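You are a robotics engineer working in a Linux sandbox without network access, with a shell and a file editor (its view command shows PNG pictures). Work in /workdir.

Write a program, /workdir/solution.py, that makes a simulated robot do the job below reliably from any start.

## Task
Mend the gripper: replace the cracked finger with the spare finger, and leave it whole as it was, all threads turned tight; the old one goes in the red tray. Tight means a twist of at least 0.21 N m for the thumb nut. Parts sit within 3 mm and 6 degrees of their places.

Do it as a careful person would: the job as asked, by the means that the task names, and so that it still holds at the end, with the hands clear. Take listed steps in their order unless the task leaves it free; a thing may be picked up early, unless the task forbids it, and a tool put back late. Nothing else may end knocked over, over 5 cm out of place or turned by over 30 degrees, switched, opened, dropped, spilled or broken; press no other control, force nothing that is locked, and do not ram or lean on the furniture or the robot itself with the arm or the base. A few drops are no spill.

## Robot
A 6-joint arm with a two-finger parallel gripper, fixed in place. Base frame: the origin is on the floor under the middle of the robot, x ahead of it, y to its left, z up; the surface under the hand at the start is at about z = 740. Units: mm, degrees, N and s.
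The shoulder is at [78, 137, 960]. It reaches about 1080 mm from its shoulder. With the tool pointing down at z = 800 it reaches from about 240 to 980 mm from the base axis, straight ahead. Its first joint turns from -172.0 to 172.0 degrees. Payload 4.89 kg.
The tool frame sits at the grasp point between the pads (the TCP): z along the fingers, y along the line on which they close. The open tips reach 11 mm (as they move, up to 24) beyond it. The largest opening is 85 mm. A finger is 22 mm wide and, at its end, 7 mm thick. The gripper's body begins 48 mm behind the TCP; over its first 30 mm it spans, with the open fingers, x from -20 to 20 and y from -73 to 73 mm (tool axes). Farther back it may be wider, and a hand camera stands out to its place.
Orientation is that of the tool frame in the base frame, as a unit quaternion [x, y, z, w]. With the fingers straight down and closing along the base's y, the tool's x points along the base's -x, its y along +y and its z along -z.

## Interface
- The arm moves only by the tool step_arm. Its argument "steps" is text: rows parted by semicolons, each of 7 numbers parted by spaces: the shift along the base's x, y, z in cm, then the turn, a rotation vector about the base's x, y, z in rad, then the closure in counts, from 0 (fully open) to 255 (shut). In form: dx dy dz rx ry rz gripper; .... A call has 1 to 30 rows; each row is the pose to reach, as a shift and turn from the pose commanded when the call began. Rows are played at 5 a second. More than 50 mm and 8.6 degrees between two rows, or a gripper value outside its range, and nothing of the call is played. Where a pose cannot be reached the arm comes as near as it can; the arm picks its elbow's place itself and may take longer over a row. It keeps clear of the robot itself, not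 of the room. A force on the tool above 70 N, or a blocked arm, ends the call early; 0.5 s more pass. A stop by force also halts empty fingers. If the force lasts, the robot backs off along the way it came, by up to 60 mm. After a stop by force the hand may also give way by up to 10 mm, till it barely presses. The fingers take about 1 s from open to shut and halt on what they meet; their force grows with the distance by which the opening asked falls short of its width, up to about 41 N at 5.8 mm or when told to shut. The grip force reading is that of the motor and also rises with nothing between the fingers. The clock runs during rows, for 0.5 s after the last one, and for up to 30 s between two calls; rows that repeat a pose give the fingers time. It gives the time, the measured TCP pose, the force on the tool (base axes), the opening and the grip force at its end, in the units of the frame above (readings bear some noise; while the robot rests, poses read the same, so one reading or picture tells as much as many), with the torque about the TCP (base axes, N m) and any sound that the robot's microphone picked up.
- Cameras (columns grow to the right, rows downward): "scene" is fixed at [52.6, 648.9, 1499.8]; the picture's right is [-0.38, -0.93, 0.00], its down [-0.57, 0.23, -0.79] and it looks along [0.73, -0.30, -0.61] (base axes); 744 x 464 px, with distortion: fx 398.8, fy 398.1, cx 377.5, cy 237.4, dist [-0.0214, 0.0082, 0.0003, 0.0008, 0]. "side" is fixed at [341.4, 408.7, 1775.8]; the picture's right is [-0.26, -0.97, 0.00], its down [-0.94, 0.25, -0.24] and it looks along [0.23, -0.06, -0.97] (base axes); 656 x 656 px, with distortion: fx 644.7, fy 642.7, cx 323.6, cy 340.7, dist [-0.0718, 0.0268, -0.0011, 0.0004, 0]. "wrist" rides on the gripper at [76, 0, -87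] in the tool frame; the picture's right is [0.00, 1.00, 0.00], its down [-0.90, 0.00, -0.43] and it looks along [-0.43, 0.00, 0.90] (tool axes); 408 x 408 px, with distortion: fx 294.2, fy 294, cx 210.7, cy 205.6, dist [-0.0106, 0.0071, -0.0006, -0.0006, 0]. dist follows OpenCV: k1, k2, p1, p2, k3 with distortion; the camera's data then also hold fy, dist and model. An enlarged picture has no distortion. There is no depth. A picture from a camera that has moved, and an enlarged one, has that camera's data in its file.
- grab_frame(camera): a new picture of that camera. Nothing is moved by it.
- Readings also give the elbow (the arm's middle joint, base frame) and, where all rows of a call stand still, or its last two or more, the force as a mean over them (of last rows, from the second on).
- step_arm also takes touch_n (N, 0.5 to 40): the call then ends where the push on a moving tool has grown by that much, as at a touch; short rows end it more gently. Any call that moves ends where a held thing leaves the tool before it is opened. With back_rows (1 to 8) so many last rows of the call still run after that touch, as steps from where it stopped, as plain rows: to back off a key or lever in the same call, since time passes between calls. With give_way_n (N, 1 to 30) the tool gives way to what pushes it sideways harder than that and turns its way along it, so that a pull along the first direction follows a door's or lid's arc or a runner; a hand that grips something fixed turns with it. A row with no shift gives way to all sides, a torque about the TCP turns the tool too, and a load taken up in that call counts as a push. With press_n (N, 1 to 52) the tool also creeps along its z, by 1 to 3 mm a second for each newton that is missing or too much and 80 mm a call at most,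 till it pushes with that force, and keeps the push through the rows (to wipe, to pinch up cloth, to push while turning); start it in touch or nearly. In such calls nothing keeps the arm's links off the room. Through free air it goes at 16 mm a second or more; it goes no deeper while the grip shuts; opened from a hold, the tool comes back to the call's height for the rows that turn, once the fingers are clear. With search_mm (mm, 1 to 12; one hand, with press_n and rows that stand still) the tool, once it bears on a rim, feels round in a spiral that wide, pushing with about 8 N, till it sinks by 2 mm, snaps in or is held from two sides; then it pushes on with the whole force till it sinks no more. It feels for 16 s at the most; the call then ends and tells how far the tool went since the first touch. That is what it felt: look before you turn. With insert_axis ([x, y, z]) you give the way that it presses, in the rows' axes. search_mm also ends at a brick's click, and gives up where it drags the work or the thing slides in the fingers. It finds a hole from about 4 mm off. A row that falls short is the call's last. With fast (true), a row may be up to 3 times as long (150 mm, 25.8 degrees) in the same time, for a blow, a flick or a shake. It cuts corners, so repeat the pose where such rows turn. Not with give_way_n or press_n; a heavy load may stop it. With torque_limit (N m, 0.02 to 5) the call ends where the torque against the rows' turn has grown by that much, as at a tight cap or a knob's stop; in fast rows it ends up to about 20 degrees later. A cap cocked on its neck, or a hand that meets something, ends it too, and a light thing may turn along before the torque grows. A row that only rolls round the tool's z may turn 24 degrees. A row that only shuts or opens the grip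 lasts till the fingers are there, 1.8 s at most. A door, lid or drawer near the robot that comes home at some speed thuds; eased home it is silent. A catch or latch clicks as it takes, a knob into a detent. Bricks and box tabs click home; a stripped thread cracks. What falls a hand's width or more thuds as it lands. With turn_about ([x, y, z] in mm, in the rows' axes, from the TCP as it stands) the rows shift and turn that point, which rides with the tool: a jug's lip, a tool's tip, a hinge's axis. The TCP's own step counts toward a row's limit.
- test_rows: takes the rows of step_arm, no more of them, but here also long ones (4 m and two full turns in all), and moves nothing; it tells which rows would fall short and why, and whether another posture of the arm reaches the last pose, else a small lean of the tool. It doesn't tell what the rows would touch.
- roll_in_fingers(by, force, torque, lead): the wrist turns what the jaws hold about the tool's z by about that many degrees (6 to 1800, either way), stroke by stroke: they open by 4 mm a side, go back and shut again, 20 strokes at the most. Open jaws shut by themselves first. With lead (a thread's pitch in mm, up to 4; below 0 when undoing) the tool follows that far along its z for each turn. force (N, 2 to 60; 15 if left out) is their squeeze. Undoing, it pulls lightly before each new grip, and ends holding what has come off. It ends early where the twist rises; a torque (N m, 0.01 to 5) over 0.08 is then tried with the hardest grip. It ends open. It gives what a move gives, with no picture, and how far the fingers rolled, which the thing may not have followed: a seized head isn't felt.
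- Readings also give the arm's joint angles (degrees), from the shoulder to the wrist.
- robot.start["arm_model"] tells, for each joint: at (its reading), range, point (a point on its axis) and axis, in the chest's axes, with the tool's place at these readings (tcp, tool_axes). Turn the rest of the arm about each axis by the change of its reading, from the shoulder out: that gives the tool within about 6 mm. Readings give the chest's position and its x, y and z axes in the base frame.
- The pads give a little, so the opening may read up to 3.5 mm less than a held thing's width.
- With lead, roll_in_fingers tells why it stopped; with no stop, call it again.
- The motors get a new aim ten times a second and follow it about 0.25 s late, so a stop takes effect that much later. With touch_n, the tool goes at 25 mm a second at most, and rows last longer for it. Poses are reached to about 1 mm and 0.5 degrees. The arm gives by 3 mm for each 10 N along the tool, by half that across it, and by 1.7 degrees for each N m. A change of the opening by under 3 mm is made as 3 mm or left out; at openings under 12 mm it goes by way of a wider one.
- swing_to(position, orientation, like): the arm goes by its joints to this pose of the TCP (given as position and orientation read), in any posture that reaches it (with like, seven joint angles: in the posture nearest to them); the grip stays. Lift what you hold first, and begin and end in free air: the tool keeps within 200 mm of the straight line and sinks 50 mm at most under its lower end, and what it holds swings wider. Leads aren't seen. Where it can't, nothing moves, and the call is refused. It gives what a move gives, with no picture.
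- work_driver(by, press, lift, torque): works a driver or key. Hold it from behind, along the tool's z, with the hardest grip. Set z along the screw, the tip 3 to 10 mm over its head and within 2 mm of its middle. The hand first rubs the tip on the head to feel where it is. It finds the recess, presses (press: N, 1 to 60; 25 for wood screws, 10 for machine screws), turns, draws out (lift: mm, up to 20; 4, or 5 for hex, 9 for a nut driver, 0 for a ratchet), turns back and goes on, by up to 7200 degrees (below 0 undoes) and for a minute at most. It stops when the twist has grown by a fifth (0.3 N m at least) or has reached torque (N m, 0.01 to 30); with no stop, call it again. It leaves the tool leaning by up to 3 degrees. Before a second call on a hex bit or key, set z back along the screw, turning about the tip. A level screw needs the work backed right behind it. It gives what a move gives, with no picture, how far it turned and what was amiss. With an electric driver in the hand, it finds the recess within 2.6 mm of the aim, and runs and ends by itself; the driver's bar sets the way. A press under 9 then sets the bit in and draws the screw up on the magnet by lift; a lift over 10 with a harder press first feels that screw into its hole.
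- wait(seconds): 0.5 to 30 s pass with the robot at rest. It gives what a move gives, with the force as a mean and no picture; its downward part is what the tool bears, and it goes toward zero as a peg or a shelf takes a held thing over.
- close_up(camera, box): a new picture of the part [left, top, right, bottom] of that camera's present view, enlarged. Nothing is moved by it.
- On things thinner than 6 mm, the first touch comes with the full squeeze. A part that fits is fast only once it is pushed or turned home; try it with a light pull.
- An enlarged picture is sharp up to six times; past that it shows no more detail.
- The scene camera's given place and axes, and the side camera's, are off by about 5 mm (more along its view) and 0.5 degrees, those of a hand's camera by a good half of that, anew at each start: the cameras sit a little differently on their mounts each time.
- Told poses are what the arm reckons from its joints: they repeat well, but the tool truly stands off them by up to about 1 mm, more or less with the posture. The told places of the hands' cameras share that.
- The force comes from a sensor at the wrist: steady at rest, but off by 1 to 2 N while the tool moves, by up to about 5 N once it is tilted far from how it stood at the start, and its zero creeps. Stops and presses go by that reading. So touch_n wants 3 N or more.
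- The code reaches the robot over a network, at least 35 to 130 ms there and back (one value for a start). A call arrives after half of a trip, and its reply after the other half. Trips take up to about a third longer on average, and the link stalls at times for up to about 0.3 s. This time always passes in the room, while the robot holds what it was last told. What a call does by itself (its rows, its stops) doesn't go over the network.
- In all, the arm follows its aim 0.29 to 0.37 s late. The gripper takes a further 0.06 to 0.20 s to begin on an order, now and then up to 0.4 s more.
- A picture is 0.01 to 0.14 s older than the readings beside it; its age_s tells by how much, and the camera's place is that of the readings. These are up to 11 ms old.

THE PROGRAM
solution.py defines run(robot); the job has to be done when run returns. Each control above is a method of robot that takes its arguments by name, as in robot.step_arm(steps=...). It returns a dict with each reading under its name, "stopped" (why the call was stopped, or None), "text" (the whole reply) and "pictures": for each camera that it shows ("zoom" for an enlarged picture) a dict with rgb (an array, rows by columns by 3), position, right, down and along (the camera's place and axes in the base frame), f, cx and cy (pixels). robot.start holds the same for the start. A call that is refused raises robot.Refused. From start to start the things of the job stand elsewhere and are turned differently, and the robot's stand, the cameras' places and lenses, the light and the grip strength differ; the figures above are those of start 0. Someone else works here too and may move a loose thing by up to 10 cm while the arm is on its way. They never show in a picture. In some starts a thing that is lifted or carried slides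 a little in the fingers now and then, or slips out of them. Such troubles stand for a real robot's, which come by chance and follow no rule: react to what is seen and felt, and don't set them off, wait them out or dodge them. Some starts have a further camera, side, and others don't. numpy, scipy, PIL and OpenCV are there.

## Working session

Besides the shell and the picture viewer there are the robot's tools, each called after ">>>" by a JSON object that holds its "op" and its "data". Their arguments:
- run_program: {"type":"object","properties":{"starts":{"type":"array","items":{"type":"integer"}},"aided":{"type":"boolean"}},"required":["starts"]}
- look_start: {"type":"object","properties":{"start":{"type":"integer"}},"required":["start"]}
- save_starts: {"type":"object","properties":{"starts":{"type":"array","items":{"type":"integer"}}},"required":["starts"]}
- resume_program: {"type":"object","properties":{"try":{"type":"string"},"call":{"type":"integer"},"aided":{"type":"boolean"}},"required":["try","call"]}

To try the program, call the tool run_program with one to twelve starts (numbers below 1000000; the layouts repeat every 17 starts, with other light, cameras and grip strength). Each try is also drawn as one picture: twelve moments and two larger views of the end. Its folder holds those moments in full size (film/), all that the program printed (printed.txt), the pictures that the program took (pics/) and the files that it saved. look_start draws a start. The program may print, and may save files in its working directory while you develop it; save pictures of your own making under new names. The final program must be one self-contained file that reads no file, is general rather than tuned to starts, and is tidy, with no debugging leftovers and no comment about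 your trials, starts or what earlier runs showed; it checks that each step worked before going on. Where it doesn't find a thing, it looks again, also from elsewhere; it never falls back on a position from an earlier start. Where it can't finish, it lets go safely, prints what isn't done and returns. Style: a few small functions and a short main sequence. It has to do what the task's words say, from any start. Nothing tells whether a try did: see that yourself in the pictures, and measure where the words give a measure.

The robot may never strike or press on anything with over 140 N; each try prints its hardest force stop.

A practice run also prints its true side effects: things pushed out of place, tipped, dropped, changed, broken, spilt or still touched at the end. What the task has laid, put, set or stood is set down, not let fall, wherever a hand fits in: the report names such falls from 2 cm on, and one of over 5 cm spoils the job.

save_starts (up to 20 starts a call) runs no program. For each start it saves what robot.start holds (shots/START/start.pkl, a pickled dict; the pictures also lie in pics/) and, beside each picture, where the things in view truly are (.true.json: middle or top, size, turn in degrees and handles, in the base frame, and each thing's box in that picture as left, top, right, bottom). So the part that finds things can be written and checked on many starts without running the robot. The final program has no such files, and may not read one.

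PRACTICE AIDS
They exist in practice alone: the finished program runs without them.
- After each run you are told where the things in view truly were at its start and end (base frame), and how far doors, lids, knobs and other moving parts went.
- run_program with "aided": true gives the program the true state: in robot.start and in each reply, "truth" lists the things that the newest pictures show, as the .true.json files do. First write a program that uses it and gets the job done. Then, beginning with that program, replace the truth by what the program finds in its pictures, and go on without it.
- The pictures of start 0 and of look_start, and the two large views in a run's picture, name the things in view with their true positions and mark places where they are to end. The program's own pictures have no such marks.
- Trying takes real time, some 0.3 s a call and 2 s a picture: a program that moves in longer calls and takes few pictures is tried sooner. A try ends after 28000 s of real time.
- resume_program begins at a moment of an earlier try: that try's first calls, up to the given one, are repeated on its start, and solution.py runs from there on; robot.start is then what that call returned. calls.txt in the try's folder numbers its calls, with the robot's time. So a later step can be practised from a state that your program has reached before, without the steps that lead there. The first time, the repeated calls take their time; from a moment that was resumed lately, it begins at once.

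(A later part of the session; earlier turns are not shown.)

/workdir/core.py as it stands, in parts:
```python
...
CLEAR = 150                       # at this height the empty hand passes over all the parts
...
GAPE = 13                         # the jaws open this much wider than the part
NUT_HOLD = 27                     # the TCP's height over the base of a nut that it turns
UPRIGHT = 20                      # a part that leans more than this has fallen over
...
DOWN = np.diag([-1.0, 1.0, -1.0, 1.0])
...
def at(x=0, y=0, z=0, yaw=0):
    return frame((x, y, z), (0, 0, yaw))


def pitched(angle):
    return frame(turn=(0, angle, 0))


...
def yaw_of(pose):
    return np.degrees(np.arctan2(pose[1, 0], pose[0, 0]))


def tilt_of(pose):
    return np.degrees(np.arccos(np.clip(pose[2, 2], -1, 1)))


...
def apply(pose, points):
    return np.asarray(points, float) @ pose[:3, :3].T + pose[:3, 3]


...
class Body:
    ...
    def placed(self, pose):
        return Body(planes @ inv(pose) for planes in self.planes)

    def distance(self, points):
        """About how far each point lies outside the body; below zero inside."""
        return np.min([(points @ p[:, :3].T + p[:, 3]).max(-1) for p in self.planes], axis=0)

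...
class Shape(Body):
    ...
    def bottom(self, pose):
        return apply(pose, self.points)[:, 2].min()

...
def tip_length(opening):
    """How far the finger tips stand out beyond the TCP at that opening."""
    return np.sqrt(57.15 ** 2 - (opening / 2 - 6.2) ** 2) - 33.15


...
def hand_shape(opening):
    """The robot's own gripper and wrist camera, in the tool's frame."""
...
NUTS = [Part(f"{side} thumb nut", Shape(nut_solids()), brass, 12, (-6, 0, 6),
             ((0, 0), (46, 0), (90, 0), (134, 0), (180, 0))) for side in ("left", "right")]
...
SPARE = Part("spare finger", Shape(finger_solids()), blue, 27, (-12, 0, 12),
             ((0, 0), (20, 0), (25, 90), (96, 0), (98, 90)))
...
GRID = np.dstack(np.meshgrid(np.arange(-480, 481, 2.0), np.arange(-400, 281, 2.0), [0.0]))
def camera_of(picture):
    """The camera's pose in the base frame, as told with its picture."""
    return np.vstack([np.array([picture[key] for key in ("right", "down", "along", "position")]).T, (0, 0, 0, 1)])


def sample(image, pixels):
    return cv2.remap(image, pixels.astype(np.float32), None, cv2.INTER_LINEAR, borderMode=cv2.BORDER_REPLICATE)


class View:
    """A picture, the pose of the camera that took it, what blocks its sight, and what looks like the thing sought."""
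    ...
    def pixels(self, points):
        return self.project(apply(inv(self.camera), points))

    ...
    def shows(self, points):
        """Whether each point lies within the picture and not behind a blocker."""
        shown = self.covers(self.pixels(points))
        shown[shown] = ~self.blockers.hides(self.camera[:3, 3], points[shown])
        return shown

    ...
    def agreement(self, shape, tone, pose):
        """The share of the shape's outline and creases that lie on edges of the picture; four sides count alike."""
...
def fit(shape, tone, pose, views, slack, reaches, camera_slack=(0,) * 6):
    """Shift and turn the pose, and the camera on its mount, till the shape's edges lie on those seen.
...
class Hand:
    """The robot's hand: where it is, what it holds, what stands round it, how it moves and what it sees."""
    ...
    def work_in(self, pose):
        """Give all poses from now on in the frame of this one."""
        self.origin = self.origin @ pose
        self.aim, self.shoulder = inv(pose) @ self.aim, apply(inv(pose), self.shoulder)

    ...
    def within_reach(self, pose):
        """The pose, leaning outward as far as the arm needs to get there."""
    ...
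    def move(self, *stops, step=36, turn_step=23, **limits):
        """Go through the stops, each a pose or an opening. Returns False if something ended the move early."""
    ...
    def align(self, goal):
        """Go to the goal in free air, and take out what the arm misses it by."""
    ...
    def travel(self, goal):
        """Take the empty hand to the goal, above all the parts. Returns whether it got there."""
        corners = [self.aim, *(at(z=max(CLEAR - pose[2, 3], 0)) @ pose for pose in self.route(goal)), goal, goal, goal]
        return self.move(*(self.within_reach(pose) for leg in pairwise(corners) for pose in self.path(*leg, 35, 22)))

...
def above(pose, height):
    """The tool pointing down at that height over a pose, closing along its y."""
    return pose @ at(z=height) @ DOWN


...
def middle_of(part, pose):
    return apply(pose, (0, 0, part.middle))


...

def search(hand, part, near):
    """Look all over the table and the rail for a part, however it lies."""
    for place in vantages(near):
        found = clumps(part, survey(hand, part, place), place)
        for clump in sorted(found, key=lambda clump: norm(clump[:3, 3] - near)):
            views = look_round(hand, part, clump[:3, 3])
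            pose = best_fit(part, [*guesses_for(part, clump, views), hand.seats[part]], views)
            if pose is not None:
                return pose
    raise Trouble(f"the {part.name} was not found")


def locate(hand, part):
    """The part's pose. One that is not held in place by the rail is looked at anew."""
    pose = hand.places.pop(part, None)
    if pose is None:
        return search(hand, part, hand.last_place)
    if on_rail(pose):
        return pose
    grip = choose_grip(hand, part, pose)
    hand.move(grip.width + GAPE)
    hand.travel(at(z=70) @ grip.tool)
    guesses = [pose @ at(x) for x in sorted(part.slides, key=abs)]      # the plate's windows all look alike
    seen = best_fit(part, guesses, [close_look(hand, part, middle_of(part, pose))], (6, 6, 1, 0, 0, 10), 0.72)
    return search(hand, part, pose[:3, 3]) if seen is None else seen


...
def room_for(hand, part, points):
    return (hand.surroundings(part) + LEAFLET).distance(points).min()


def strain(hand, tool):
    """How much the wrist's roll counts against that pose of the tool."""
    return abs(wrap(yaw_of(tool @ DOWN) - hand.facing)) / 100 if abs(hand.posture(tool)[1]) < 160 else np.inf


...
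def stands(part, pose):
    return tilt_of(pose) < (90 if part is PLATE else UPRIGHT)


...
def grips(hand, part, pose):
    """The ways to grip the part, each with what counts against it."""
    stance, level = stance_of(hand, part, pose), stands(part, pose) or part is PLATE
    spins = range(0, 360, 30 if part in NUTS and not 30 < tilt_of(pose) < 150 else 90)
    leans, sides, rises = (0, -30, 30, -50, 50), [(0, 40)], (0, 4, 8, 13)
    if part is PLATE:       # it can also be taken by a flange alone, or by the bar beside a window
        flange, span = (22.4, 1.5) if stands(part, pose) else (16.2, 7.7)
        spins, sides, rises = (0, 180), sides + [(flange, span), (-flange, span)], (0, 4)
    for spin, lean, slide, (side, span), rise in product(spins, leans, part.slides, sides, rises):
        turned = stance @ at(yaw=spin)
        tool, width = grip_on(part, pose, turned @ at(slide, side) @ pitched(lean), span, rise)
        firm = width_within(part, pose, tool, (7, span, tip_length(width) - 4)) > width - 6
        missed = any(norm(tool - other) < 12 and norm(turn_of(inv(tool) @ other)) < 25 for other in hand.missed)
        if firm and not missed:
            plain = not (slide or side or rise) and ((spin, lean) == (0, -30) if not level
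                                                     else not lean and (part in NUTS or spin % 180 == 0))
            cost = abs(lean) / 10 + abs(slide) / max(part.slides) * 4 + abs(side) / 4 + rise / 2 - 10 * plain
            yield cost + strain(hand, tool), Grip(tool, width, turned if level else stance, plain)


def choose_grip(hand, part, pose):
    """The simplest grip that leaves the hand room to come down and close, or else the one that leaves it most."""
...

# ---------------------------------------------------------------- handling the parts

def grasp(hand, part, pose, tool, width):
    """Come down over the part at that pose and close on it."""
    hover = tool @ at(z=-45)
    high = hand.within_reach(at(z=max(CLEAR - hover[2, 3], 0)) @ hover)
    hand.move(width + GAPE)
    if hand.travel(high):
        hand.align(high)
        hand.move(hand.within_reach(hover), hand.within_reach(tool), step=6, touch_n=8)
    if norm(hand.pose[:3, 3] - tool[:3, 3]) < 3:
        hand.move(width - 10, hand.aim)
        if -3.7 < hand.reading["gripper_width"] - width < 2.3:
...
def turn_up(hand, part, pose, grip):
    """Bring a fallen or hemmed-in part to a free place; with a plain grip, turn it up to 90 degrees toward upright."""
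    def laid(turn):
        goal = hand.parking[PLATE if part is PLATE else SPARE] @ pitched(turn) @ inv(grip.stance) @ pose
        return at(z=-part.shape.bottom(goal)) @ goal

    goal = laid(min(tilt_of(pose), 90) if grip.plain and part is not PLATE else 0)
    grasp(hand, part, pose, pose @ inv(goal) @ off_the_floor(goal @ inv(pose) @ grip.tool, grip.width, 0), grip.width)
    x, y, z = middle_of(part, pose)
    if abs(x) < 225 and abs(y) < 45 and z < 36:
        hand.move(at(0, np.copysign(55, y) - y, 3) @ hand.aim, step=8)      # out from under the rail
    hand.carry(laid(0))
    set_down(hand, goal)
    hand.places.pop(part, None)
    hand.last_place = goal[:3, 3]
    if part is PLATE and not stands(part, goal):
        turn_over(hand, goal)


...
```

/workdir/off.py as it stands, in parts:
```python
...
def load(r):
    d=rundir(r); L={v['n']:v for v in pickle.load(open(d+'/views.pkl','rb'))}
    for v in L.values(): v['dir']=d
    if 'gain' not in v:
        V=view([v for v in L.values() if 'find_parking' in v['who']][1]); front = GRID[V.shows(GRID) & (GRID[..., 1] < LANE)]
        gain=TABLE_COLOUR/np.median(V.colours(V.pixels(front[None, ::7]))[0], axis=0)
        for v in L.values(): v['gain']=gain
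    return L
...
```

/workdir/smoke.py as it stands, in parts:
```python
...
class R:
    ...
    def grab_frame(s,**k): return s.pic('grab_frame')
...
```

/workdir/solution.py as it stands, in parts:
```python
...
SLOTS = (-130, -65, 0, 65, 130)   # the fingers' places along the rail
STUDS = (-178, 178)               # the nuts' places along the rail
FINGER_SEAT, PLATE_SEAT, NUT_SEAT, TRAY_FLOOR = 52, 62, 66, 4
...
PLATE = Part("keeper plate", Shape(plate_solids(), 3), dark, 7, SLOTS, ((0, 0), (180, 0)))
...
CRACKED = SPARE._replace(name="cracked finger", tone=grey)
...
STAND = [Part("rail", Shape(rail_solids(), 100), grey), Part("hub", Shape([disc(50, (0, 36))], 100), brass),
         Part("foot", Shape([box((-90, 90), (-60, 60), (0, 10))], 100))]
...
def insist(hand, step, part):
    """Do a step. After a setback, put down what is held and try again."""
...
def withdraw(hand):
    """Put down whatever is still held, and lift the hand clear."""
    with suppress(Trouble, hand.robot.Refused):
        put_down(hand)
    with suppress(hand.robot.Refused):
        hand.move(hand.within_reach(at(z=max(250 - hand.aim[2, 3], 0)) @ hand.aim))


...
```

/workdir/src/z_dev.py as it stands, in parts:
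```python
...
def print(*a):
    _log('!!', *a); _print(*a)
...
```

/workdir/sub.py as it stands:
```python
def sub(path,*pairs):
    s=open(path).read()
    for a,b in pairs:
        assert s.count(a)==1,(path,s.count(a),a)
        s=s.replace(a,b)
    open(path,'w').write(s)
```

```bash
cd /workdir && cat x_probe.py; cat build.sh; cat src/z_dev.py; sed -n 85,150p runs/055_start730030/calls.txt | tr '\n' ';'; echo; grep -n "STAND\|Part = \|^NUTS\|^SPARE\|^PLATE\|^CRACKED" src/b_vision.py; ls shots | tr '\n' ' '; ls runs | tail -5
```

```text
import numpy as np
from PIL import Image
def run(robot):
    s = robot.start
    print({k: s[k] for k in ('time_s','position','orientation','ft_force','gripper_width','stopped') if k in s})
    print(s.get('text','')[:600])
    for cam in ('wrist','scene'):
        r = robot.grab_frame(camera=cam)
        for t in r.get('truth', []) or []:
            if any(w in str(t.get('name','')) for w in ('tray','crack','finger')):
                print(cam, {k: v for k, v in t.items() if k not in ('box','handles')})
#!/bin/sh
cd /workdir
cat src/a_geometry.py src/b_vision.py src/c_hand.py src/d_job.py > core.py
if [ "$1" = final ]; then cp core.py solution.py; else cat core.py src/z_dev.py > solution.py; fi
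python -m py_compile solution.py && wc -l solution.py


# ---- development logger (not part of the final program)
from builtins import print as _print
import pickle as _pk, time as _tm, traceback as _tb, sys as _sys
np.set_printoptions(precision=2, suppress=True, linewidth=220)
_LOG = open('log.txt', 'w'); _VIEWS = []; _T0 = _tm.time(); _H = [None]; _CALLS = []; _REPLAY = None
def _log(*a):
    _print(*a, file=_LOG); _LOG.flush()
def _p(T):
    return 'None' if T is None else '[%.2f %.2f %.2f | yaw %.2f zx %.2f zy %.2f]' % (*T[:3, 3], yaw_of(T), np.degrees(np.arcsin(T[0, 2])), np.degrees(np.arcsin(T[1, 2])))
def _who(n=2):
    f = _sys._getframe(n); names = []
    while f and len(names) < 3:
        if not f.f_code.co_name.startswith(('_', '<')): names.append(f.f_code.co_name)
        f = f.f_back
    return '/'.join(reversed(names))
class _Robot:
    def __init__(s, r): s.r = r; s.n = 0; s.Refused = r.Refused; s.truth = None; s.old = []; s.start = r.start
    def replay(s, path, n):
        calls = _pk.load(open(path, 'rb')); s.start = calls[0]; s.old = calls[1:n + 1]
    def __getattr__(s, k):
        def _call(**kw):
            s.n += 1
            h = _H[0]
            if s.n <= len(s.old):
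                ok, r = s.old[s.n - 1]; assert ok == k, (s.n, ok, k)
            else: r = getattr(s.r, k)(**kw)
            _CALLS.append((k, r))
            if k == 'step_arm':
                T = inv(h.origin) @ frame(r['position'], Rotation.from_quat(r['orientation']).as_rotvec(degrees=True))
                extra = [l for l in r['text'].split('\n') if any(w in l for w in ('sound', 'heard', 'short', 'thud', 'click'))]
                _log('%d t%.0f %s r%d %s %s F%s M%s w%.1f g%.0f %s %s' % (s.n, r['time_s'], _who(), kw['steps'].count(';') + 1, {a: b for a, b in kw.items() if a != 'steps'} or '', _p(T @ DOWN), r['ft_force'], r['moment'], r['gripper_width'], r['grasp_force'], 'STOP ' + str(r['stopped']) if r['stopped'] else '', extra or ''))
            elif k == 'swing_to': _log('%d swing_to' % s.n, r['joint angles'], r['stopped'])
            elif 'pictures' in r:
                t = r.get('truth'); s.truth = t['things'] if isinstance(t, dict) else t
                pic = list(r['pictures'].values())[0]
                _VIEWS.append(dict(n=s.n, who=_who(), pic={a: b for a, b in pic.items() if a != 'rgb'}, origin=h.origin, mount=h.mount, tool=h.pose, width=h.reading['gripper_width'], truth=s.truth, gain=h.gain, places={p.name: q for p, q in h.places.items()}))
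                cv2.imwrite('x_%03d.png' % s.n, pic['rgb'][:, :, ::-1])
                _log('%d %s %s' % (s.n, k, _who()))
            return r
        return _call
_init = Hand.__init__
def _hand_init(s, robot):
    _H[0] = s; _init(s, robot)
Hand.__init__ = _hand_init
def _truth(name, near):
    h = _H[0]; out = []
    for t in h.robot.truth or []:
        if t['name'] in name:
            c = apply(inv(h.origin), t['centre']); out.append((norm(c - near), 'truth centre %s yaw %.0f tilt %s z %s' % (c, wrap(t['yaw'] - yaw_of(h.origin)), t['tilt'], np.subtract(t['foot_top_z'], TABLE))))
    return min(out)[1] if out else ''
_best_fit = best_fit
def best_fit(part, guesses, views, slack=(8, 8, 8, 8, 8, 10), *a, **k):
    t = _tm.time(); pose = _best_fit(part, guesses, views, slack, *a, **k)
    _VIEWS[-1].setdefault('fits', []).append(dict(part=part.name, guesses=guesses, slack=slack, pose=pose, views=len(views)))
    _log('    fit %s %s tilt %.0f agree %s (%.1fs) %s' % (part.name, _p(pose), -1 if pose is None else tilt_of(pose), np.array([view.agreement(part.shape, part.tone, guesses[0] if pose is None else pose) for view in views]), _tm.time() - t, _truth(part.name, guesses[0][:3, 3])))
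    return pose
def _traced(name):
    f = globals()[name]
    def _g(*a, **k):
        _log('>> %s %s real %.0f' % (name, [x.name if hasattr(x, 'name') else _p(x) if getattr(x, 'shape', 0) == (4, 4) else 'plain %s w%d %s' % (x.plain, x.width, _p(x.tool @ DOWN)) if isinstance(x, Grip) else '' for x in a[1:]], _tm.time() - _T0))
        r = f(*a, **k)
        _log('<< %s %s' % (name, _p(_H[0].held @ DOWN) if name == 'grasp' else _p(r) if isinstance(r, np.ndarray) and r.shape == (4, 4) else r))
        if name == 'find_parking': _log('   ', [_p(q) for q in _H[0].parking.values()])
        if name == 'search': _log('    trays', [_p(_H[0].places.get(t)) for t in (RED_TRAY, GREEN_TRAY)])
        if name == 'calibrate': _log('   origin', _p(_H[0].origin), 'mount', _H[0].mount[:3, 3], turn_of(_H[0].mount))
        return r
    _g.__name__ = name; globals()[name] = _g
for _n in 'find_rail calibrate find_parking find_tray turn_over tray_place search grasp turn_up slide_of is_in_tray lower is_seated take_off discard put_on refit screw_on run_down tighten'.split():
    if _n in globals(): _traced(_n)
def print(*a):
    _log('!!', *a); _print(*a)
def _restore(r, d, n, lost):
    """State of an earlier try at call n, for resume_program."""
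    now = r.start; r.start = _pk.load(open('/workdir/runs/%s/calls.pkl' % d, 'rb'))[0]
    v = [v for v in _pk.load(open('/workdir/runs/%s/views.pkl' % d, 'rb')) if v['n'] <= n][-1]
    h = Hand(r); h.reading = now; h.work_in(inv(h.origin) @ v['origin']); h.aim = h.pose; h.opening = now['gripper_width']
    h.mount, h.gain = v['mount'], v['gain']
    known = {p.name: p for p in (*NUTS, PLATE, SPARE, CRACKED, RED_TRAY, GREEN_TRAY, *STAND)}
    h.places = {known.get(k, SPARE._replace(name=k)): q for k, q in v['places'].items()}
    h.places.update(dict.fromkeys(STAND, at()))
    h.seats = {nut: at(x, 0, NUT_SEAT, h.facing) for nut, x in zip(NUTS, STUDS)}
    h.seats.update({PLATE: at(0, 0, PLATE_SEAT, h.facing), CRACKED: at(65, 0, FINGER_SEAT, h.facing), SPARE: at(65, 0, FINGER_SEAT, h.facing)})
    h.seats.update({p: at(round(q[0, 3] / 65) * 65, 0, FINGER_SEAT, h.facing) for p, q in h.places.items() if p.name.startswith('finger')})
    h.places.pop(lost, None); h.last_place = h.pose[:3, 3]
    return h
_run = run
def run(robot):
    r = _Robot(robot)
    if _REPLAY: r.replay(*_REPLAY)
    try:
        _run(r)
        if '_after' in globals(): _after(_H[0])
    except Exception: _log(_tb.format_exc()); _print(_tb.format_exc()[-200:])
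    finally:
        _pk.dump(_VIEWS, open('views.pkl', 'wb')); _pk.dump([r.start] + _CALLS, open('calls.pkl', 'wb')); print('calls', r.n, 'sim', _H[0].reading['time_s'], 'real %.0f' % (_tm.time() - _T0))
85 282.2 s step_arm;86 287.4 s step_arm;87 292.9 s step_arm;88 298.6 s step_arm;89 303.6 s step_arm;90 308.8 s step_arm;91 314.1 s step_arm;92 319.3 s step_arm;93 324.7 s step_arm;94 330.1 s step_arm;95 335.4 s step_arm;96 340.4 s step_arm;97 345.6 s step_arm;98 351.0 s step_arm;99 356.2 s step_arm;100 361.5 s step_arm;101 363.6 s step_arm;102 367.9 s step_arm;103 369.6 s step_arm;104 374.5 s step_arm;105 378.1 s step_arm;106 378.2 s grab_frame;107 382.1 s step_arm;108 382.2 s grab_frame;109 386.5 s step_arm;110 386.6 s grab_frame;111 388.0 s step_arm;112 392.7 s step_arm;113 394.8 s step_arm;114 394.9 s grab_frame;115 398.8 s step_arm;116 398.9 s grab_frame;117 402.8 s step_arm;118 402.8 s grab_frame;119 408.8 s step_arm;120 411.7 s step_arm;121 411.8 s close_up;122 414.2 s step_arm;123 414.3 s close_up;124 416.8 s step_arm;125 416.9 s close_up;126 435.7 s step_arm;127 439.6 s step_arm;128 440.7 s step_arm;129 441.7 s step_arm;130 447.4 s step_arm;131 449.3 s step_arm;132 451.4 s step_arm;133 456.5 s step_arm;134 456.6 s grab_frame;135 460.6 s step_arm;136 460.6 s grab_frame;137 464.9 s step_arm;138 465.0 s grab_frame;139 466.5 s step_arm;140 471.2 s step_arm;141 473.3 s step_arm;142 473.5 s grab_frame;143 477.4 s step_arm;144 477.5 s grab_frame;145 482.6 s step_arm;146 482.7 s grab_frame;147 489.4 s step_arm;148 492.3 s step_arm;149 492.4 s close_up;150 494.8 s step_arm;
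45:Part = namedtuple("Part", "name shape tone middle slides rests", defaults=(None, 0, (), ()))
46:NUTS = [Part(f"{side} thumb nut", Shape(nut_solids()), brass, 12, (-6, 0, 6),
48:PLATE = Part("keeper plate", Shape(plate_solids(), 3), dark, 7, SLOTS, ((0, 0), (180, 0)))
49:SPARE = Part("spare finger", Shape(finger_solids()), blue, 27, (-12, 0, 12),
51:CRACKED = SPARE._replace(name="cracked finger", tone=grey)
54:STAND = [Part("rail", Shape(rail_solids(), 100), grey), Part("hub", Shape([disc(50, (0, 36))], 100), brass),
0 1 10 1005 1008 1018 11 12 13 14 15 16 17 18 19 2 20 21 22 23 24 25 26 27 28 29 3 30 31 32 33 4 5 5000 5001 5002 5003 5004 5005 5006 5007 5008 5009 5010 5011 5012 5013 5014 5015 5016 6 7 8 9 900001 900002 900003 055_start730032
055_start730033
055_start730034
055_start730035
055_start730036
```

```bash
cd /workdir && sed -n '/^Part = /,/^def camera_of/p' src/b_vision.py | head -60; ls runs/055_start730030/pics | head -50 | tr '\n' ' '; cat runs/055_start730030/pics/000_wrist.json
```

```text
Part = namedtuple("Part", "name shape tone middle slides rests", defaults=(None, 0, (), ()))
NUTS = [Part(f"{side} thumb nut", Shape(nut_solids()), brass, 12, (-6, 0, 6),
             ((0, 0), (46, 0), (90, 0), (134, 0), (180, 0))) for side in ("left", "right")]
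PLATE = Part("keeper plate", Shape(plate_solids(), 3), dark, 7, SLOTS, ((0, 0), (180, 0)))
SPARE = Part("spare finger", Shape(finger_solids()), blue, 27, (-12, 0, 12),
             ((0, 0), (20, 0), (25, 90), (96, 0), (98, 90)))
CRACKED = SPARE._replace(name="cracked finger", tone=grey)
RED_TRAY = Part("red tray", Shape(tray_solids(), 100), red)
GREEN_TRAY = RED_TRAY._replace(name="green tray", tone=green)
STAND = [Part("rail", Shape(rail_solids(), 100), grey), Part("hub", Shape([disc(50, (0, 36))], 100), brass),
         Part("foot", Shape([box((-90, 90), (-60, 60), (0, 10))], 100))]

GRID = np.dstack(np.meshgrid(np.arange(-480, 481, 2.0), np.arange(-400, 281, 2.0), [0.0]))


def camera_of(picture):
000_scene.json 000_scene.png 000_side.json 000_side.png 000_wrist.json 000_wrist.png 005_wrist.json 005_wrist.png 007_wrist.json 007_wrist.png 010_zoom.json 010_zoom.png 012_zoom.json 012_zoom.png 016_zoom.json 016_zoom.png 019_zoom.json 019_zoom.png 022_zoom.json 022_zoom.png 025_zoom.json 025_zoom.png 029_wrist.json 029_wrist.png 031_wrist.json 031_wrist.png 034_wrist.json 034_wrist.png 039_wrist.json 039_wrist.png 042_wrist.json 042_wrist.png 044_wrist.json 044_wrist.png 048_zoom.json 048_zoom.png 050_zoom.json 050_zoom.png 053_zoom.json 053_zoom.png 138_wrist.json 138_wrist.png 140_wrist.json 140_wrist.png 142_wrist.json 142_wrist.png 147_wrist.json 147_wrist.png 149_wrist.json 149_wrist.png {"position": [352.8, -94.8, 1174.7], "right": [-0.0007, 1.0, 0.002], "down": [0.9028, -0.0002, 0.4301], "along": [0.4301, 0.0022, -0.9028], "f": 294.2, "cx": 210.7, "cy": 205.6, "fy": 294.0, "dist": [-0.0106, 0.0071, -0.0006, -0.0006, 0], "model": "radial", "age_s": 0.085}
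```

```bash
cd /workdir && cat > p49.py <<'EOF'
from sub import sub
sub('src/d_job.py',
('''def search(hand, part, near):
''', '''def hemmed_in(part, pose):
    """Whether the part lies under the rail, or close beside it."""
    x, y, z = middle_of(part, pose)
    return abs(x) < 225 and abs(y) < 45 and z < 36


def search(hand, part, near):
'''),
('''# ---------------------------------------------------------------- handling the parts

def grasp(hand, part, pose, tool, width):
    """Come down over the part at that pose and close on it."""
    hover = tool @ at(z=-45)
    high = hand.within_reach(at(z=max(CLEAR - hover[2, 3], 0)) @ hover)
    hand.move(width + GAPE)
    if hand.travel(high):
        hand.align(high)
        hand.move(hand.within_reach(hover), hand.within_reach(tool), step=6, touch_n=8)
    if norm(hand.pose[:3, 3] - tool[:3, 3]) < 3:
''', '''def choose_drag(hand, part, pose):
    """The tool's pose to press on the part with the shut jaws, and the shift that takes the part to most room."""
    jaws, body = hand_shape(0).points, at(z=2) @ pose
    spot = at(*middle_of(part, pose)[:2], apply(pose, part.shape.points)[:, 2].max())

    def ease(tool):
        way = np.vstack([apply(tool @ at(z=-back), jaws) for back in (0, 22, 45)])
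        return min(room_for(hand, part, way), 6) - strain(hand, tool) - tilt_of(tool @ DOWN) / 20

    def merit(shift):
        moved = np.vstack([apply(tool, jaws), apply(body, part.shape.points[::5])])
        way = np.vstack([moved + share * shift for share in (0.25, 0.5, 0.75, 1)])
        overhead = apply(spot, shift + np.outer(range(0, 90, 10), (0, 0, 1)))
        return min(room_for(hand, part, overhead), 45) + 10 * min(room_for(hand, part, way), 1) - norm(shift) / 10

    tool = max((above(spot @ at(yaw=spin) @ pitched(lean) @ at(-11 * np.sign(lean)), tip_length(0))
                for spin, lean in product(range(0, 360, 30), LEANS)), key=ease)
    return tool, max((apply(at(yaw=yaw), (length, 0, 0)) for yaw in range(0, 360, 15) for length in (35, 50, 65)),
                     key=merit)


# ---------------------------------------------------------------- handling the parts

def come_down(hand, tool, opening):
    """Come down to that pose of the tool, or till something is touched. Returns whether the hand got there."""
    hover = tool @ at(z=-45)
    high = hand.within_reach(at(z=max(CLEAR - hover[2, 3], 0)) @ hover)
    hand.move(opening)
    if hand.travel(high):
        hand.align(high)
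        hand.move(hand.within_reach(hover), hand.within_reach(tool), step=6, touch_n=8)
    return norm(hand.pose[:3, 3] - tool[:3, 3]) < 3


def drag_out(hand, part, pose):
    """Press the shut jaws lightly on a part that can't be gripped where it lies, and drag it into the open."""
    tool, shift = choose_drag(hand, part, pose)
    if come_down(hand, at(z=4) @ tool, 0):
        hand.move(at(z=-10) @ tool, step=1.5, touch_n=4)
        pressed = at(z=-1.5) @ hand.pose
        hand.move(pressed, at(*shift) @ pressed, step=4, touch_n=20)
    hover = hand.aim @ at(z=-45)
    hand.move(hover, at(z=80) @ hover, step=15)
    hand.missed, hand.last_place = [], middle_of(part, pose) + shift


def grasp(hand, part, pose, tool, width):
    """Come down over the part at that pose and close on it."""
    if come_down(hand, tool, width + GAPE):
'''),
('''    leans, sides, rises = (0, -30, 30, -50, 50), [(0, 40)], (0, 4, 8, 13)
''', '''    sides, rises = [(0, 40)], (0, 4, 8, 13)
'''),
('product(spins, leans, part.slides', 'product(spins, LEANS, part.slides'),
('''    x, y, z = middle_of(part, pose)
    if abs(x) < 225 and abs(y) < 45 and z < 36:
        hand.move(at(0, np.copysign(55, y) - y, 3) @ hand.aim, step=8)      # out from under the rail
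''', '''    if hemmed_in(part, pose):
        y = middle_of(part, pose)[1]
        hand.move(at(0, np.copysign(55, y) - y, 3) @ hand.aim, step=8)      # out from under the rail
'''),
('''        grip = choose_grip(hand, part, pose)
        if grip.plain and stands(part, pose):
''', '''        if hand.missed and hemmed_in(part, pose):
            drag_out(hand, part, pose)
            continue
        grip = choose_grip(hand, part, pose)
        if grip.plain and stands(part, pose):
'''))
sub('src/a_geometry.py',
('''NUT_HOLD = 27 ''', '''LEANS = (0, -30, 30, -50, 50)     # how the hand may lean to get at a part
NUT_HOLD = 27 '''))
sub('src/z_dev.py', ("search grasp turn_up", "search grasp drag_out turn_up"))
EOF
python p49.py && ./build.sh && cat > e45.py <<'EOF'
import pickle, numpy as np, json, time, cv2
from types import SimpleNamespace
import core as S
np.set_printoptions(precision=1, suppress=True, linewidth=220)
d='runs/055_start730030/pics/'
def pic(n):
    p = json.load(open(d+n+'.json')); p['rgb'] = cv2.imread(d+n+'.png')[:, :, ::-1].copy(); return p
start = pickle.load(open('shots/16/start.pkl','rb'))
h = S.Hand(SimpleNamespace(start=start)); h.work_in(S.at(640, 300, 0, -90))
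print('shoulder', h.shoulder, 'facing', h.facing, start['position'])
h.places = {S.PLATE: S.at(0,0,S.PLATE_SEAT), **dict.fromkeys(S.STAND, S.at())}
for k, x in enumerate(S.SLOTS): h.places[S.SPARE._replace(name=str(k))] = S.at(x, 0, S.FINGER_SEAT)
def room(part, pose, grip):
    wide = np.vstack([S.apply(grip.tool @ S.at(z=-back), S.hand_shape(grip.width + S.GAPE).points) for back in (0, 22, 45)])
    shut = S.apply(grip.tool, S.hand_shape(grip.width + 2).points)
    return min(S.room_for(h, part, np.vstack([wide, shut])), part.shape.placed(pose).distance(wide).min() + 2)
def f(T): return '[%.0f %.0f %.0f yaw %.0f tilt %.0f z %s]' % (*T[:3,3], S.yaw_of(T), S.tilt_of(T), T[:3,2])
for part, pose in [(S.NUTS[1], S.at(107, 33, 0)), (S.NUTS[1], S.at(107, -33, 0)), (S.NUTS[1], S.at(106, 20, 0)), (S.NUTS[1], S.at(65, 30, 10)), (S.NUTS[1], S.at(150, 30, 0)),
                   (S.SPARE, S.at(105, 10, 13, 90) @ S.pitched(96))]:
    t = time.time(); g = S.choose_grip(h, part, pose); print(part.name, f(pose), 'room %.1f' % room(part, pose, g), f(g.tool @ S.DOWN), '%.1fs' % (time.time() - t))
    t = time.time(); tool, shift = S.choose_drag(h, part, pose)
    way = np.vstack([S.apply(tool @ S.at(z=-b), S.hand_shape(0).points) for b in (0, 22, 45)])
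    print('   drag', f(tool @ S.DOWN), 'room %.1f' % S.room_for(h, part, way), 'bottom %.1f' % S.hand_shape(0).bottom(tool), shift, '%.1fs' % (time.time() - t))
    p2 = S.at(*shift) @ pose; g = S.choose_grip(h, part, p2); print('   after room %.1f' % room(part, p2, g), f(g.tool @ S.DOWN))
EOF
OMP_NUM_THREADS=1 python e45.py
```

```text
1339 solution.py
shoulder [ 300.  -580.2  220. ] facing 180 [417.2, 253.4, 1078.3]
right thumb nut [107 33 0 yaw 0 tilt 0 z [0. 0. 1.]] room 1.1 [107 38 37 yaw 90 tilt 30 z [0.  0.5 0.9]] 7.3s
   drag [97 39 42 yaw 150 tilt 50 z [-0.7  0.4  0.6]] room -1.2 bottom 18.1 [48.3 12.9  0. ] 1.1s
   after room 7.4 [155 51 29 yaw 90 tilt 30 z [0.  0.5 0.9]]
right thumb nut [107 -33 0 yaw 0 tilt 0 z [0. 0. 1.]] room 1.1 [107 -38 37 yaw 90 tilt 30 z [-0.  -0.5  0.9]] 6.9s
   drag [113 -43 42 yaw 120 tilt 50 z [ 0.4 -0.7  0.6]] room -0.5 bottom 5.0 [ 35.4 -35.4   0. ] 0.8s
   after room 6.0 [142 -68 26 yaw 120 tilt 0 z [0. 0. 1.]]
right thumb nut [106 20 0 yaw 0 tilt 0 z [0. 0. 1.]] room -2.8 [106 32 37 yaw 90 tilt 30 z [0.  0.5 0.9]] 6.0s
   drag [106 31 42 yaw 90 tilt 50 z [0.  0.8 0.6]] room -7.6 bottom 18.1 [30.3 17.5  0. ] 1.1s
   after room 7.6 [136 43 29 yaw 90 tilt 30 z [0.  0.5 0.9]]
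right thumb nut [65 30 10 yaw 0 tilt 0 z [0. 0. 1.]] room -4.2 [65 42 47 yaw 90 tilt 30 z [0.  0.5 0.9]] 6.3s
   drag [65 30 52 yaw 180 tilt 0 z [0. 0. 1.]] room -6.0 bottom 28.0 [46. 46.  0.] 1.1s
   after room 4.9 [111 76 40 yaw 90 tilt 0 z [0. 0. 1.]]
right thumb nut [150 30 0 yaw 0 tilt 0 z [0. 0. 1.]] room 6.4 [150 42 29 yaw 90 tilt 30 z [0.  0.5 0.9]] 1.9s
   drag [140 36 42 yaw 150 tilt 50 z [-0.7  0.4  0.6]] room -2.3 bottom 18.1 [30.3 17.5  0. ] 1.1s
   after room 3.7 [180 48 26 yaw 90 tilt 0 z [0. 0. 1.]]
spare finger [105 10 13 yaw -90 tilt 96 z [ 0.   1.  -0.1]] room -1.7 [105 37 34 yaw 90 tilt 0 z [0. 0. 1.]] 2.9s
   drag [95 42 58 yaw 150 tilt 50 z [-0.7  0.4  0.6]] room 2.6 bottom 33.9 [30.3 17.5  0. ] 1.0s
   after room 7.2 [135 48 20 yaw 90 tilt 30 z [0.  0.5 0.9]]
```

```bash
cd /workdir && cat > p50.py <<'EOF'
from sub import sub
sub('src/d_job.py',
('''        return min(room_for(hand, part, way), 6) - strain(hand, tool) - tilt_of(tool @ DOWN) / 20
''', '''        return min(room_for(hand, part, way), way[:, 2].min(), 4) - strain(hand, tool) - tilt_of(tool @ DOWN) / 20
'''),
('''    tool = max((above(spot @ at(yaw=spin) @ pitched(lean) @ at(-11 * np.sign(lean)), tip_length(0))
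                for spin, lean in product(range(0, 360, 30), LEANS)), key=ease)
''', '''    tool = max((above(spot @ at(yaw=spin) @ at(slide) @ pitched(lean) @ at(-11 * np.sign(lean)), tip_length(0))
                for spin, slide, lean in product(range(0, 360, 30), (0, -8, 8), LEANS)), key=ease)
'''))
EOF
python p50.py && ./build.sh && OMP_NUM_THREADS=1 python e45.py && cat > e46.py <<'EOF'
import pickle, numpy as np, json, cv2
import core as S
np.set_printoptions(precision=2, suppress=True, linewidth=220)
d='runs/055_start730030/pics/'
def pic(n):
    p = json.load(open(d+n+'.json')); p['rgb'] = cv2.imread(d+n+'.png')[:, :, ::-1].copy(); return p
origin = S.at(640, 300, 740, -90)
v = S.View(pic('007_wrist'), S.inv(origin) @ S.camera_of(pic('007_wrist')))
front = S.GRID[v.shows(S.GRID) & (S.GRID[..., 1] < S.LANE)]
gain = S.TABLE_COLOUR / np.median(S.sample(v.image, v.pixels(front[None, ::7]))[0], axis=0)
views = [S.View(pic(n), S.inv(origin) @ S.camera_of(pic(n)), gain) for n in '010_zoom 012_zoom 016_zoom 019_zoom 022_zoom 025_zoom'.split()]
rail, mount = S.fit(S.BOTH_NUTS, S.brass, S.at(z=S.NUT_SEAT), views, slack=(6, 6, 0, 0, 0, 1), reaches=(64, 48, 32, 24, 16, 11, 7, 5, 3, 2), camera_slack=(3, 3, 3, 0.3, 0.3, 0.3))
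for view in views: view.camera = view.camera @ mount
print(gain, rail, mount, [view.agreement(S.BOTH_NUTS, S.brass, rail) for view in views], sep='\n')
pickle.dump((origin @ rail @ S.at(z=-S.NUT_SEAT), mount, gain), open('cal730030.pkl', 'wb'))
EOF
OMP_NUM_THREADS=1 python e46.py
```

```text
1339 solution.py
shoulder [ 300.  -580.2  220. ] facing 180 [417.2, 253.4, 1078.3]
right thumb nut [107 33 0 yaw 0 tilt 0 z [0. 0. 1.]] room 1.1 [107 38 37 yaw 90 tilt 30 z [0.  0.5 0.9]] 5.3s
   drag [107 43 44 yaw 90 tilt 30 z [0.  0.5 0.9]] room 3.7 bottom 18.1 [24.7 24.7  0. ] 1.1s
   after room 6.3 [132 58 26 yaw 90 tilt 0 z [0. 0. 1.]]
right thumb nut [107 -33 0 yaw 0 tilt 0 z [0. 0. 1.]] room 1.1 [107 -38 37 yaw 90 tilt 30 z [-0.  -0.5  0.9]] 4.9s
   drag [107 -43 44 yaw 90 tilt 30 z [-0.  -0.5  0.9]] room 3.7 bottom 18.1 [ 35.4 -35.4   0. ] 1.1s
   after room 6.0 [142 -68 26 yaw 120 tilt 0 z [0. 0. 1.]]
right thumb nut [106 20 0 yaw 0 tilt 0 z [0. 0. 1.]] room -2.8 [106 32 37 yaw 90 tilt 30 z [0.  0.5 0.9]] 4.9s
   drag [106 30 44 yaw 90 tilt 30 z [0.  0.5 0.9]] room -5.3 bottom 18.1 [35.4 35.4  0. ] 1.2s
   after room 4.3 [141 55 29 yaw 90 tilt 30 z [0.  0.5 0.9]]
right thumb nut [65 30 10 yaw 0 tilt 0 z [0. 0. 1.]] room -4.2 [65 42 47 yaw 90 tilt 30 z [0.  0.5 0.9]] 5.0s
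   drag [65 38 52 yaw 90 tilt 0 z [0. 0. 1.]] room -1.4 bottom 28.0 [56.3 32.5  0. ] 1.1s
   after room 4.4 [121 62 44 yaw 90 tilt 0 z [0. 0. 1.]]
right thumb nut [150 30 0 yaw 0 tilt 0 z [0. 0. 1.]] room 6.4 [150 42 29 yaw 90 tilt 30 z [0.  0.5 0.9]] 1.5s
   drag [150 40 44 yaw 90 tilt 30 z [0.  0.5 0.9]] room 0.7 bottom 18.1 [43.3 25.   0. ] 1.8s
   after room 8.9 [193 55 26 yaw 90 tilt 0 z [0. 0. 1.]]
spare finger [105 10 13 yaw -90 tilt 96 z [ 0.   1.  -0.1]] room -1.7 [105 37 34 yaw 90 tilt 0 z [0. 0. 1.]] 3.0s
   drag [105 45 58 yaw 90 tilt 0 z [0. 0. 1.]] room 5.4 bottom 33.9 [24.7 24.7  0. ] 1.5s
   after room 3.9 [130 62 25 yaw 90 tilt 0 z [0. 0. 1.]]
[0.77 0.75 0.7 ]
[[ 1.    0.    0.    0.04]
 [-0.    1.    0.    0.17]
 [ 0.    0.    1.   66.  ]
 [ 0.    0.    0.    1.  ]]
[[ 1.   -0.    0.   -0.73]
 [ 0.    1.   -0.    3.1 ]
 [-0.    0.    1.   -1.95]
 [ 0.    0.    0.    1.  ]]
[np.float64(0.8262862318840581), np.float64(0.8513375935658545), np.float64(0.8683945040466781), np.float64(0.5818043007716922), np.float64(0.8895701942984552), np.float64(0.8355900621118015)]
```

```bash
cd /workdir && cat > x_res49.py <<'EOF'

def _hand_730030(r):
    now = r.start
    r.start = dict(now, arm_model=_pk.load(open('/workdir/shots/16/start.pkl', 'rb'))['arm_model'], pictures=r.r.grab_frame(camera='wrist')['pictures'])
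    origin, mount, gain = _pk.load(open('/workdir/cal730030.pkl', 'rb'))
    h = Hand(r); h.work_in(inv(h.origin) @ origin); h.mount = h.mount @ mount; h.gain = gain; h.opening = now['gripper_width']
    h.places = {nut: at(x, 0, NUT_SEAT, h.facing) for nut, x in zip(NUTS, STUDS)}
    for number, x in enumerate(SLOTS, 1):
        h.places[CRACKED if x == 65 else SPARE._replace(name=f"finger no. {number}")] = at(x, 0, FINGER_SEAT, h.facing)
    h.places[PLATE] = at(0, 0, PLATE_SEAT, h.facing)
    h.seats = {**h.places, SPARE: h.places[CRACKED]}
    h.places.update(dict.fromkeys(STAND, at()))
    h.places[NUTS[0]] = at(-110, -166, 0, h.facing); del h.places[NUTS[1]]
    h.last_place = np.array([110., 0, 0])
    h.parking = {NUTS[1]: at(110, -165, 0, h.facing), SPARE: at(0, -150, 0, h.facing), NUTS[0]: h.places[NUTS[0]], PLATE: at(0, -260, 0, h.facing)}
    return h
def _run(r):
    h = _hand_730030(r)
    insist(h, take_off, NUTS[1])
    withdraw(h)
EOF
./build.sh && cat x_res49.py >> solution.py && python -m py_compile solution.py
```

```text
1339 solution.py
```

>>> {"op": "resume_program", "data": {"try": "055_start730030", "call": 105, "aided": true}}

```text
start 730030: the program ran to its end; ended at 576 s after 77 calls; force stops 0; side effects: none; picture: runs/056_start730030/film.png
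truly, at the start (base frame, mm): blue finger middle [640.0, 430.0, 820.0], turned -90.0 degrees; blue finger middle [640.0, 365.0, 820.0], turned -90.0 degrees; blue finger middle [640.0, 300.0, 820.0], turned -90.0 degrees; spare finger middle [542.0, 35.0, 772.0], turned -116.0 degrees; blue finger middle [640.0, 170.0, 820.0], turned -90.0 degrees; keeper plate middle [640.0, 300.0, 809.0], turned -90.0 degrees; thumb nut middle [640.0, 478.0, 815.0], turned -90.0 degrees; thumb nut middle [640.0, 122.0, 815.0], turned -90.0 degrees; cracked finger middle [640.0, 235.0, 820.0], turned -90.0 degrees; red tray top [714.0, 520.0, 744.0], turned -96.0 degrees; green tray middle [542.0, 35.0, 750.0], turned -116.0 degrees
truly, at the end (base frame, mm): blue finger middle [640.0, 430.0, 820.0], turned -90.0 degrees; blue finger middle [640.0, 365.0, 820.0], turned -90.0 degrees; blue finger middle [640.0, 300.0, 820.0], turned -90.0 degrees; spare finger middle [540.0, 34.0, 772.0], turned -116.0 degrees; blue finger middle [640.0, 170.0, 820.0], turned -90.0 degrees; keeper plate middle [640.0, 300.0, 809.0], turned -90.0 degrees; thumb nut middle [474.0, 410.0, 749.0], turned -68.0 degrees; thumb nut middle [673.0, 193.0, 749.0], turned -113.0 degrees; cracked finger middle [640.0, 235.0, 820.0], turned -90.0 degrees; red tray top [714.0, 520.0, 744.0], turned -96.0 degrees; red tray middle [714.0, 520.0, 750.0], turned -96.0 degrees
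 "solution.py", line 1305, in _g
    r = f(*a, **k)
  File "solution.py", line 782, in search
    raise Trouble(f"the {part.name} was not found")
<run_path>.Trouble: the right thumb nut was not found

calls 76 sim 575.6 real 554
```

```bash
cd /workdir && grep -v "step_arm\| r[0-9]* " runs/056_start730030/log.txt | head -60; head -12 runs/056_start730030/log.txt; ls runs/056_start730030 | head -50 | tr '\n' ' '
```

```text
>> take_off ['right thumb nut'] real 359
>> search ['right thumb nut', ''] real 359
3 grab_frame survey/look_round/look
5 grab_frame survey/look_round/look
7 grab_frame survey/look_round/look
10 close_up look_round/close_look/look
12 close_up look_round/close_look/look
14 close_up look_round/close_look/look
    fit right thumb nut None tilt -1 agree [0.42 0.   0.26] (6.4s) truth centre [106.93  32.89   9.  ] yaw -23 tilt 180 z [ 0. 18.]
18 grab_frame survey/look_round/look
20 grab_frame survey/look_round/look
22 grab_frame survey/look_round/look
25 close_up look_round/close_look/look
27 close_up look_round/close_look/look
29 close_up look_round/close_look/look
    fit right thumb nut None tilt -1 agree [0.2  0.   0.26] (8.1s) truth centre [106.93  32.89   9.  ] yaw -23 tilt 180 z [ 0. 18.]
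33 grab_frame survey/look_round/look
35 grab_frame survey/look_round/look
37 grab_frame survey/look_round/look
40 close_up look_round/close_look/look
42 close_up look_round/close_look/look
44 close_up look_round/close_look/look
    fit right thumb nut None tilt -1 agree [0.23 0.   0.51] (5.8s) truth centre [106.93  32.89   9.  ] yaw -23 tilt 180 z [ 0. 18.]
48 grab_frame survey/look_round/look
50 grab_frame survey/look_round/look
52 grab_frame survey/look_round/look
56 grab_frame survey/look_round/look
58 grab_frame survey/look_round/look
60 grab_frame survey/look_round/look
64 grab_frame survey/look_round/look
66 grab_frame survey/look_round/look
68 grab_frame survey/look_round/look
72 grab_frame survey/look_round/look
74 grab_frame survey/look_round/look
76 grab_frame survey/look_round/look
Traceback (most recent call last):
  File "solution.py", line 1335, in run
    _run(r)
    ~~~~^^^
  File "solution.py", line 1358, in _run
    insist(h, take_off, NUTS[1])
    ~~~~~~^^^^^^^^^^^^^^^^^^^^^^
  File "solution.py", line 1214, in insist
    return step(hand, part)
  File "solution.py", line 1305, in _g
  File "solution.py", line 1153, in take_off
    fetch(hand, part)
    ~~~~~^^^^^^^^^^^^
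  File "solution.py", line 1134, in fetch
    pose = locate(hand, part)
  File "solution.py", line 789, in locate
    return search(hand, part, hand.last_place)
  File "solution.py", line 1305, in _g
  File "solution.py", line 782, in search
    raise Trouble(f"the {part.name} was not found")
<run_path>.Trouble: the right thumb nut was not found

!! calls 76 sim 575.6 real 554
>> take_off ['right thumb nut'] real 359
>> search ['right thumb nut', ''] real 359
1 t379 search/survey/move r1  [-60.22 -200.51 270.00 | yaw 0.04 zx -0.32 zy -0.00] F[0.1, -0.8, -0.5] M[0.11, 0.01, 0.01] w84.0 g0  
2 t382 look_round/travel/move r13  [49.76 -0.34 269.50 | yaw 0.04 zx 0.24 zy 0.08] F[0.3, -0.5, -0.5] M[0.05, 0.04, 0.01] w84.0 g0  
3 grab_frame survey/look_round/look
4 t386 look_round/travel/move r16  [109.69 -60.30 270.10 | yaw 90.15 zx -0.00 zy 0.46] F[0.1, 0.0, 0.0] M[0.01, 0.01, 0.0] w84.0 g0  
5 grab_frame survey/look_round/look
6 t391 look_round/travel/move r19  [170.36 0.03 270.00 | yaw 179.87 zx -0.24 zy -0.08] F[-0.6, -0.7, -0.4] M[0.09, -0.1, 0.01] w84.0 g0  
7 grab_frame survey/look_round/look
8 t398 look_round/travel/move r22  [119.00 -70.70 170.80 | yaw 31.11 zx 0.01 zy 0.26] F[-0.6, -0.7, 0.2] M[0.1, -0.11, 0.01] w84.0 g0  
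9 t400 look_round/travel/move r11  [108.93 37.29 150.00 | yaw -0.13 zx 0.08 zy 0.24] F[0.3, 0.0, -0.6] M[-0.01, 0.02, 0.01] w84.0 g0  
10 close_up look_round/close_look/look
calls.pkl calls.txt film film.png log.txt pics printed.txt solution.py views.pkl x_003.png x_005.png x_007.png x_010.png x_012.png x_014.png x_018.png x_020.png x_022.png x_025.png x_027.png x_029.png x_033.png x_035.png x_037.png x_040.png x_042.png x_044.png x_048.png x_050.png x_052.png x_056.png x_058.png x_060.png x_064.png x_066.png x_068.png x_072.png x_074.png x_076.png 
```

```bash
cd /workdir && sed -n '/^def clumps/,$p' src/b_vision.py
```

```text
def clumps(part, views, place):
    """Frames of the clumps round that place that could be the part: two views show its tone there, none denies it."""
    grid = np.moveaxis(np.mgrid[-260:261:4, -260:261:4, -40:150:4], 0, -1) + (*place[:2], 0.0)
    toned = np.array([view.mask(part.tone, grid) for view in views])
    solid = toned.sum(0) > 1
    points, toned = grid[solid], toned[:, solid]
    shown = np.array([view.shows(points) for view in views])
    alike = np.array([view.lookalikes.hides(view.camera[:3, 3], points, np.inf) for view in views])
    solid[solid] = ((toned & shown & ~alike).sum(0) > 1) & (toned | ~shown).all(0)
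    size = np.ptp(part.shape.points[:, 0])
    return [middle for middle, length, _ in map(bounds, patches(grid, solid, 50)) if size / 2 < length < size + 90]


def guesses_for(part, middle, views):
    """For each way in which the part can lie near that middle, five unlike poses that explain the edges seen."""
    tries = [at(x) for x in range(-50, 51, 25)] if part is PLATE else [at(yaw=yaw) for yaw in range(0, 360, 12)]
    shifts = np.array(box(range(-14, 15, 2), range(-14, 15, 2), (-6, 0, 6)))
    for pitch, spin in part.rests:
        poses = [middle @ one @ pitched(pitch) @ at(z=-part.middle, yaw=spin) for one in tries]
        poses = [at(z=max(-part.shape.bottom(pose), 0)) @ pose for pose in poses]
        support = np.array([sum(view.support(part.shape, pose, shifts) for view in views) for pose in poses])
        for alike in np.array_split(range(len(poses)), 5):
            best = max(alike, key=lambda k: support[k].max())
            yield at(*shifts[support[best].argmax()]) @ poses[best]


def spot_rail(view, robot_place):
    """How well a row of four blue fingers and one other between two nuts shows, its pose, and that other's place."""
    mask = blue(*np.moveaxis(view.image, -1, 0)) > 0.5
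    _, _, stats, middles = cv2.connectedComponentsWithStats(mask.astype(np.uint8))
    middles = middles[1:][np.argsort(-stats[1:, cv2.CC_STAT_AREA])[:25]]
    if not len(middles):
        return 0, None, None
    rays = np.c_[(middles - view.centre) / view.focal, np.ones(len(middles))] @ view.camera[:3, :3].T
    level = FINGER_SEAT + 30
    seeds = view.camera[:3, 3] + rays * (level - view.camera[2, 3]) / rays[:, 2:]
    poses = [at(x, y, 0, yaw) @ at(-slot) for x, y, _ in seeds for yaw in range(0, 180, 2) for slot in SLOTS]

    def share(tone, places, half):
        spots = np.vstack([box((x - half, x, x + half), (-5, 0, 5), (level,)) for x in places])
        points = np.einsum("nij,mj->nmi", np.array(poses)[:, :3], np.c_[spots, np.ones(len(spots))])
        return (view.tone(tone, view.pixels(points)) * view.shows(points)).reshape(len(poses), -1, 9).mean(2)

    fingers, gaps, nuts = share(blue, SLOTS, 12), share(blue, np.add(SLOTS[1:], -32.5), 7), share(brass, STUDS, 8)
    scores = fingers.sum(1) - 2 * fingers.min(1) - gaps.sum(1) + 0.5 * nuts.sum(1)
    best = scores.argmax()
    pose, slot = poses[best], SLOTS[fingers[best].argmin()]
    if pose[:2, 1] @ (pose[:2, 3] - robot_place[:2]) < 0:
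        pose, slot = pose @ at(yaw=180), -slot
    return scores[best], pose, slot
```

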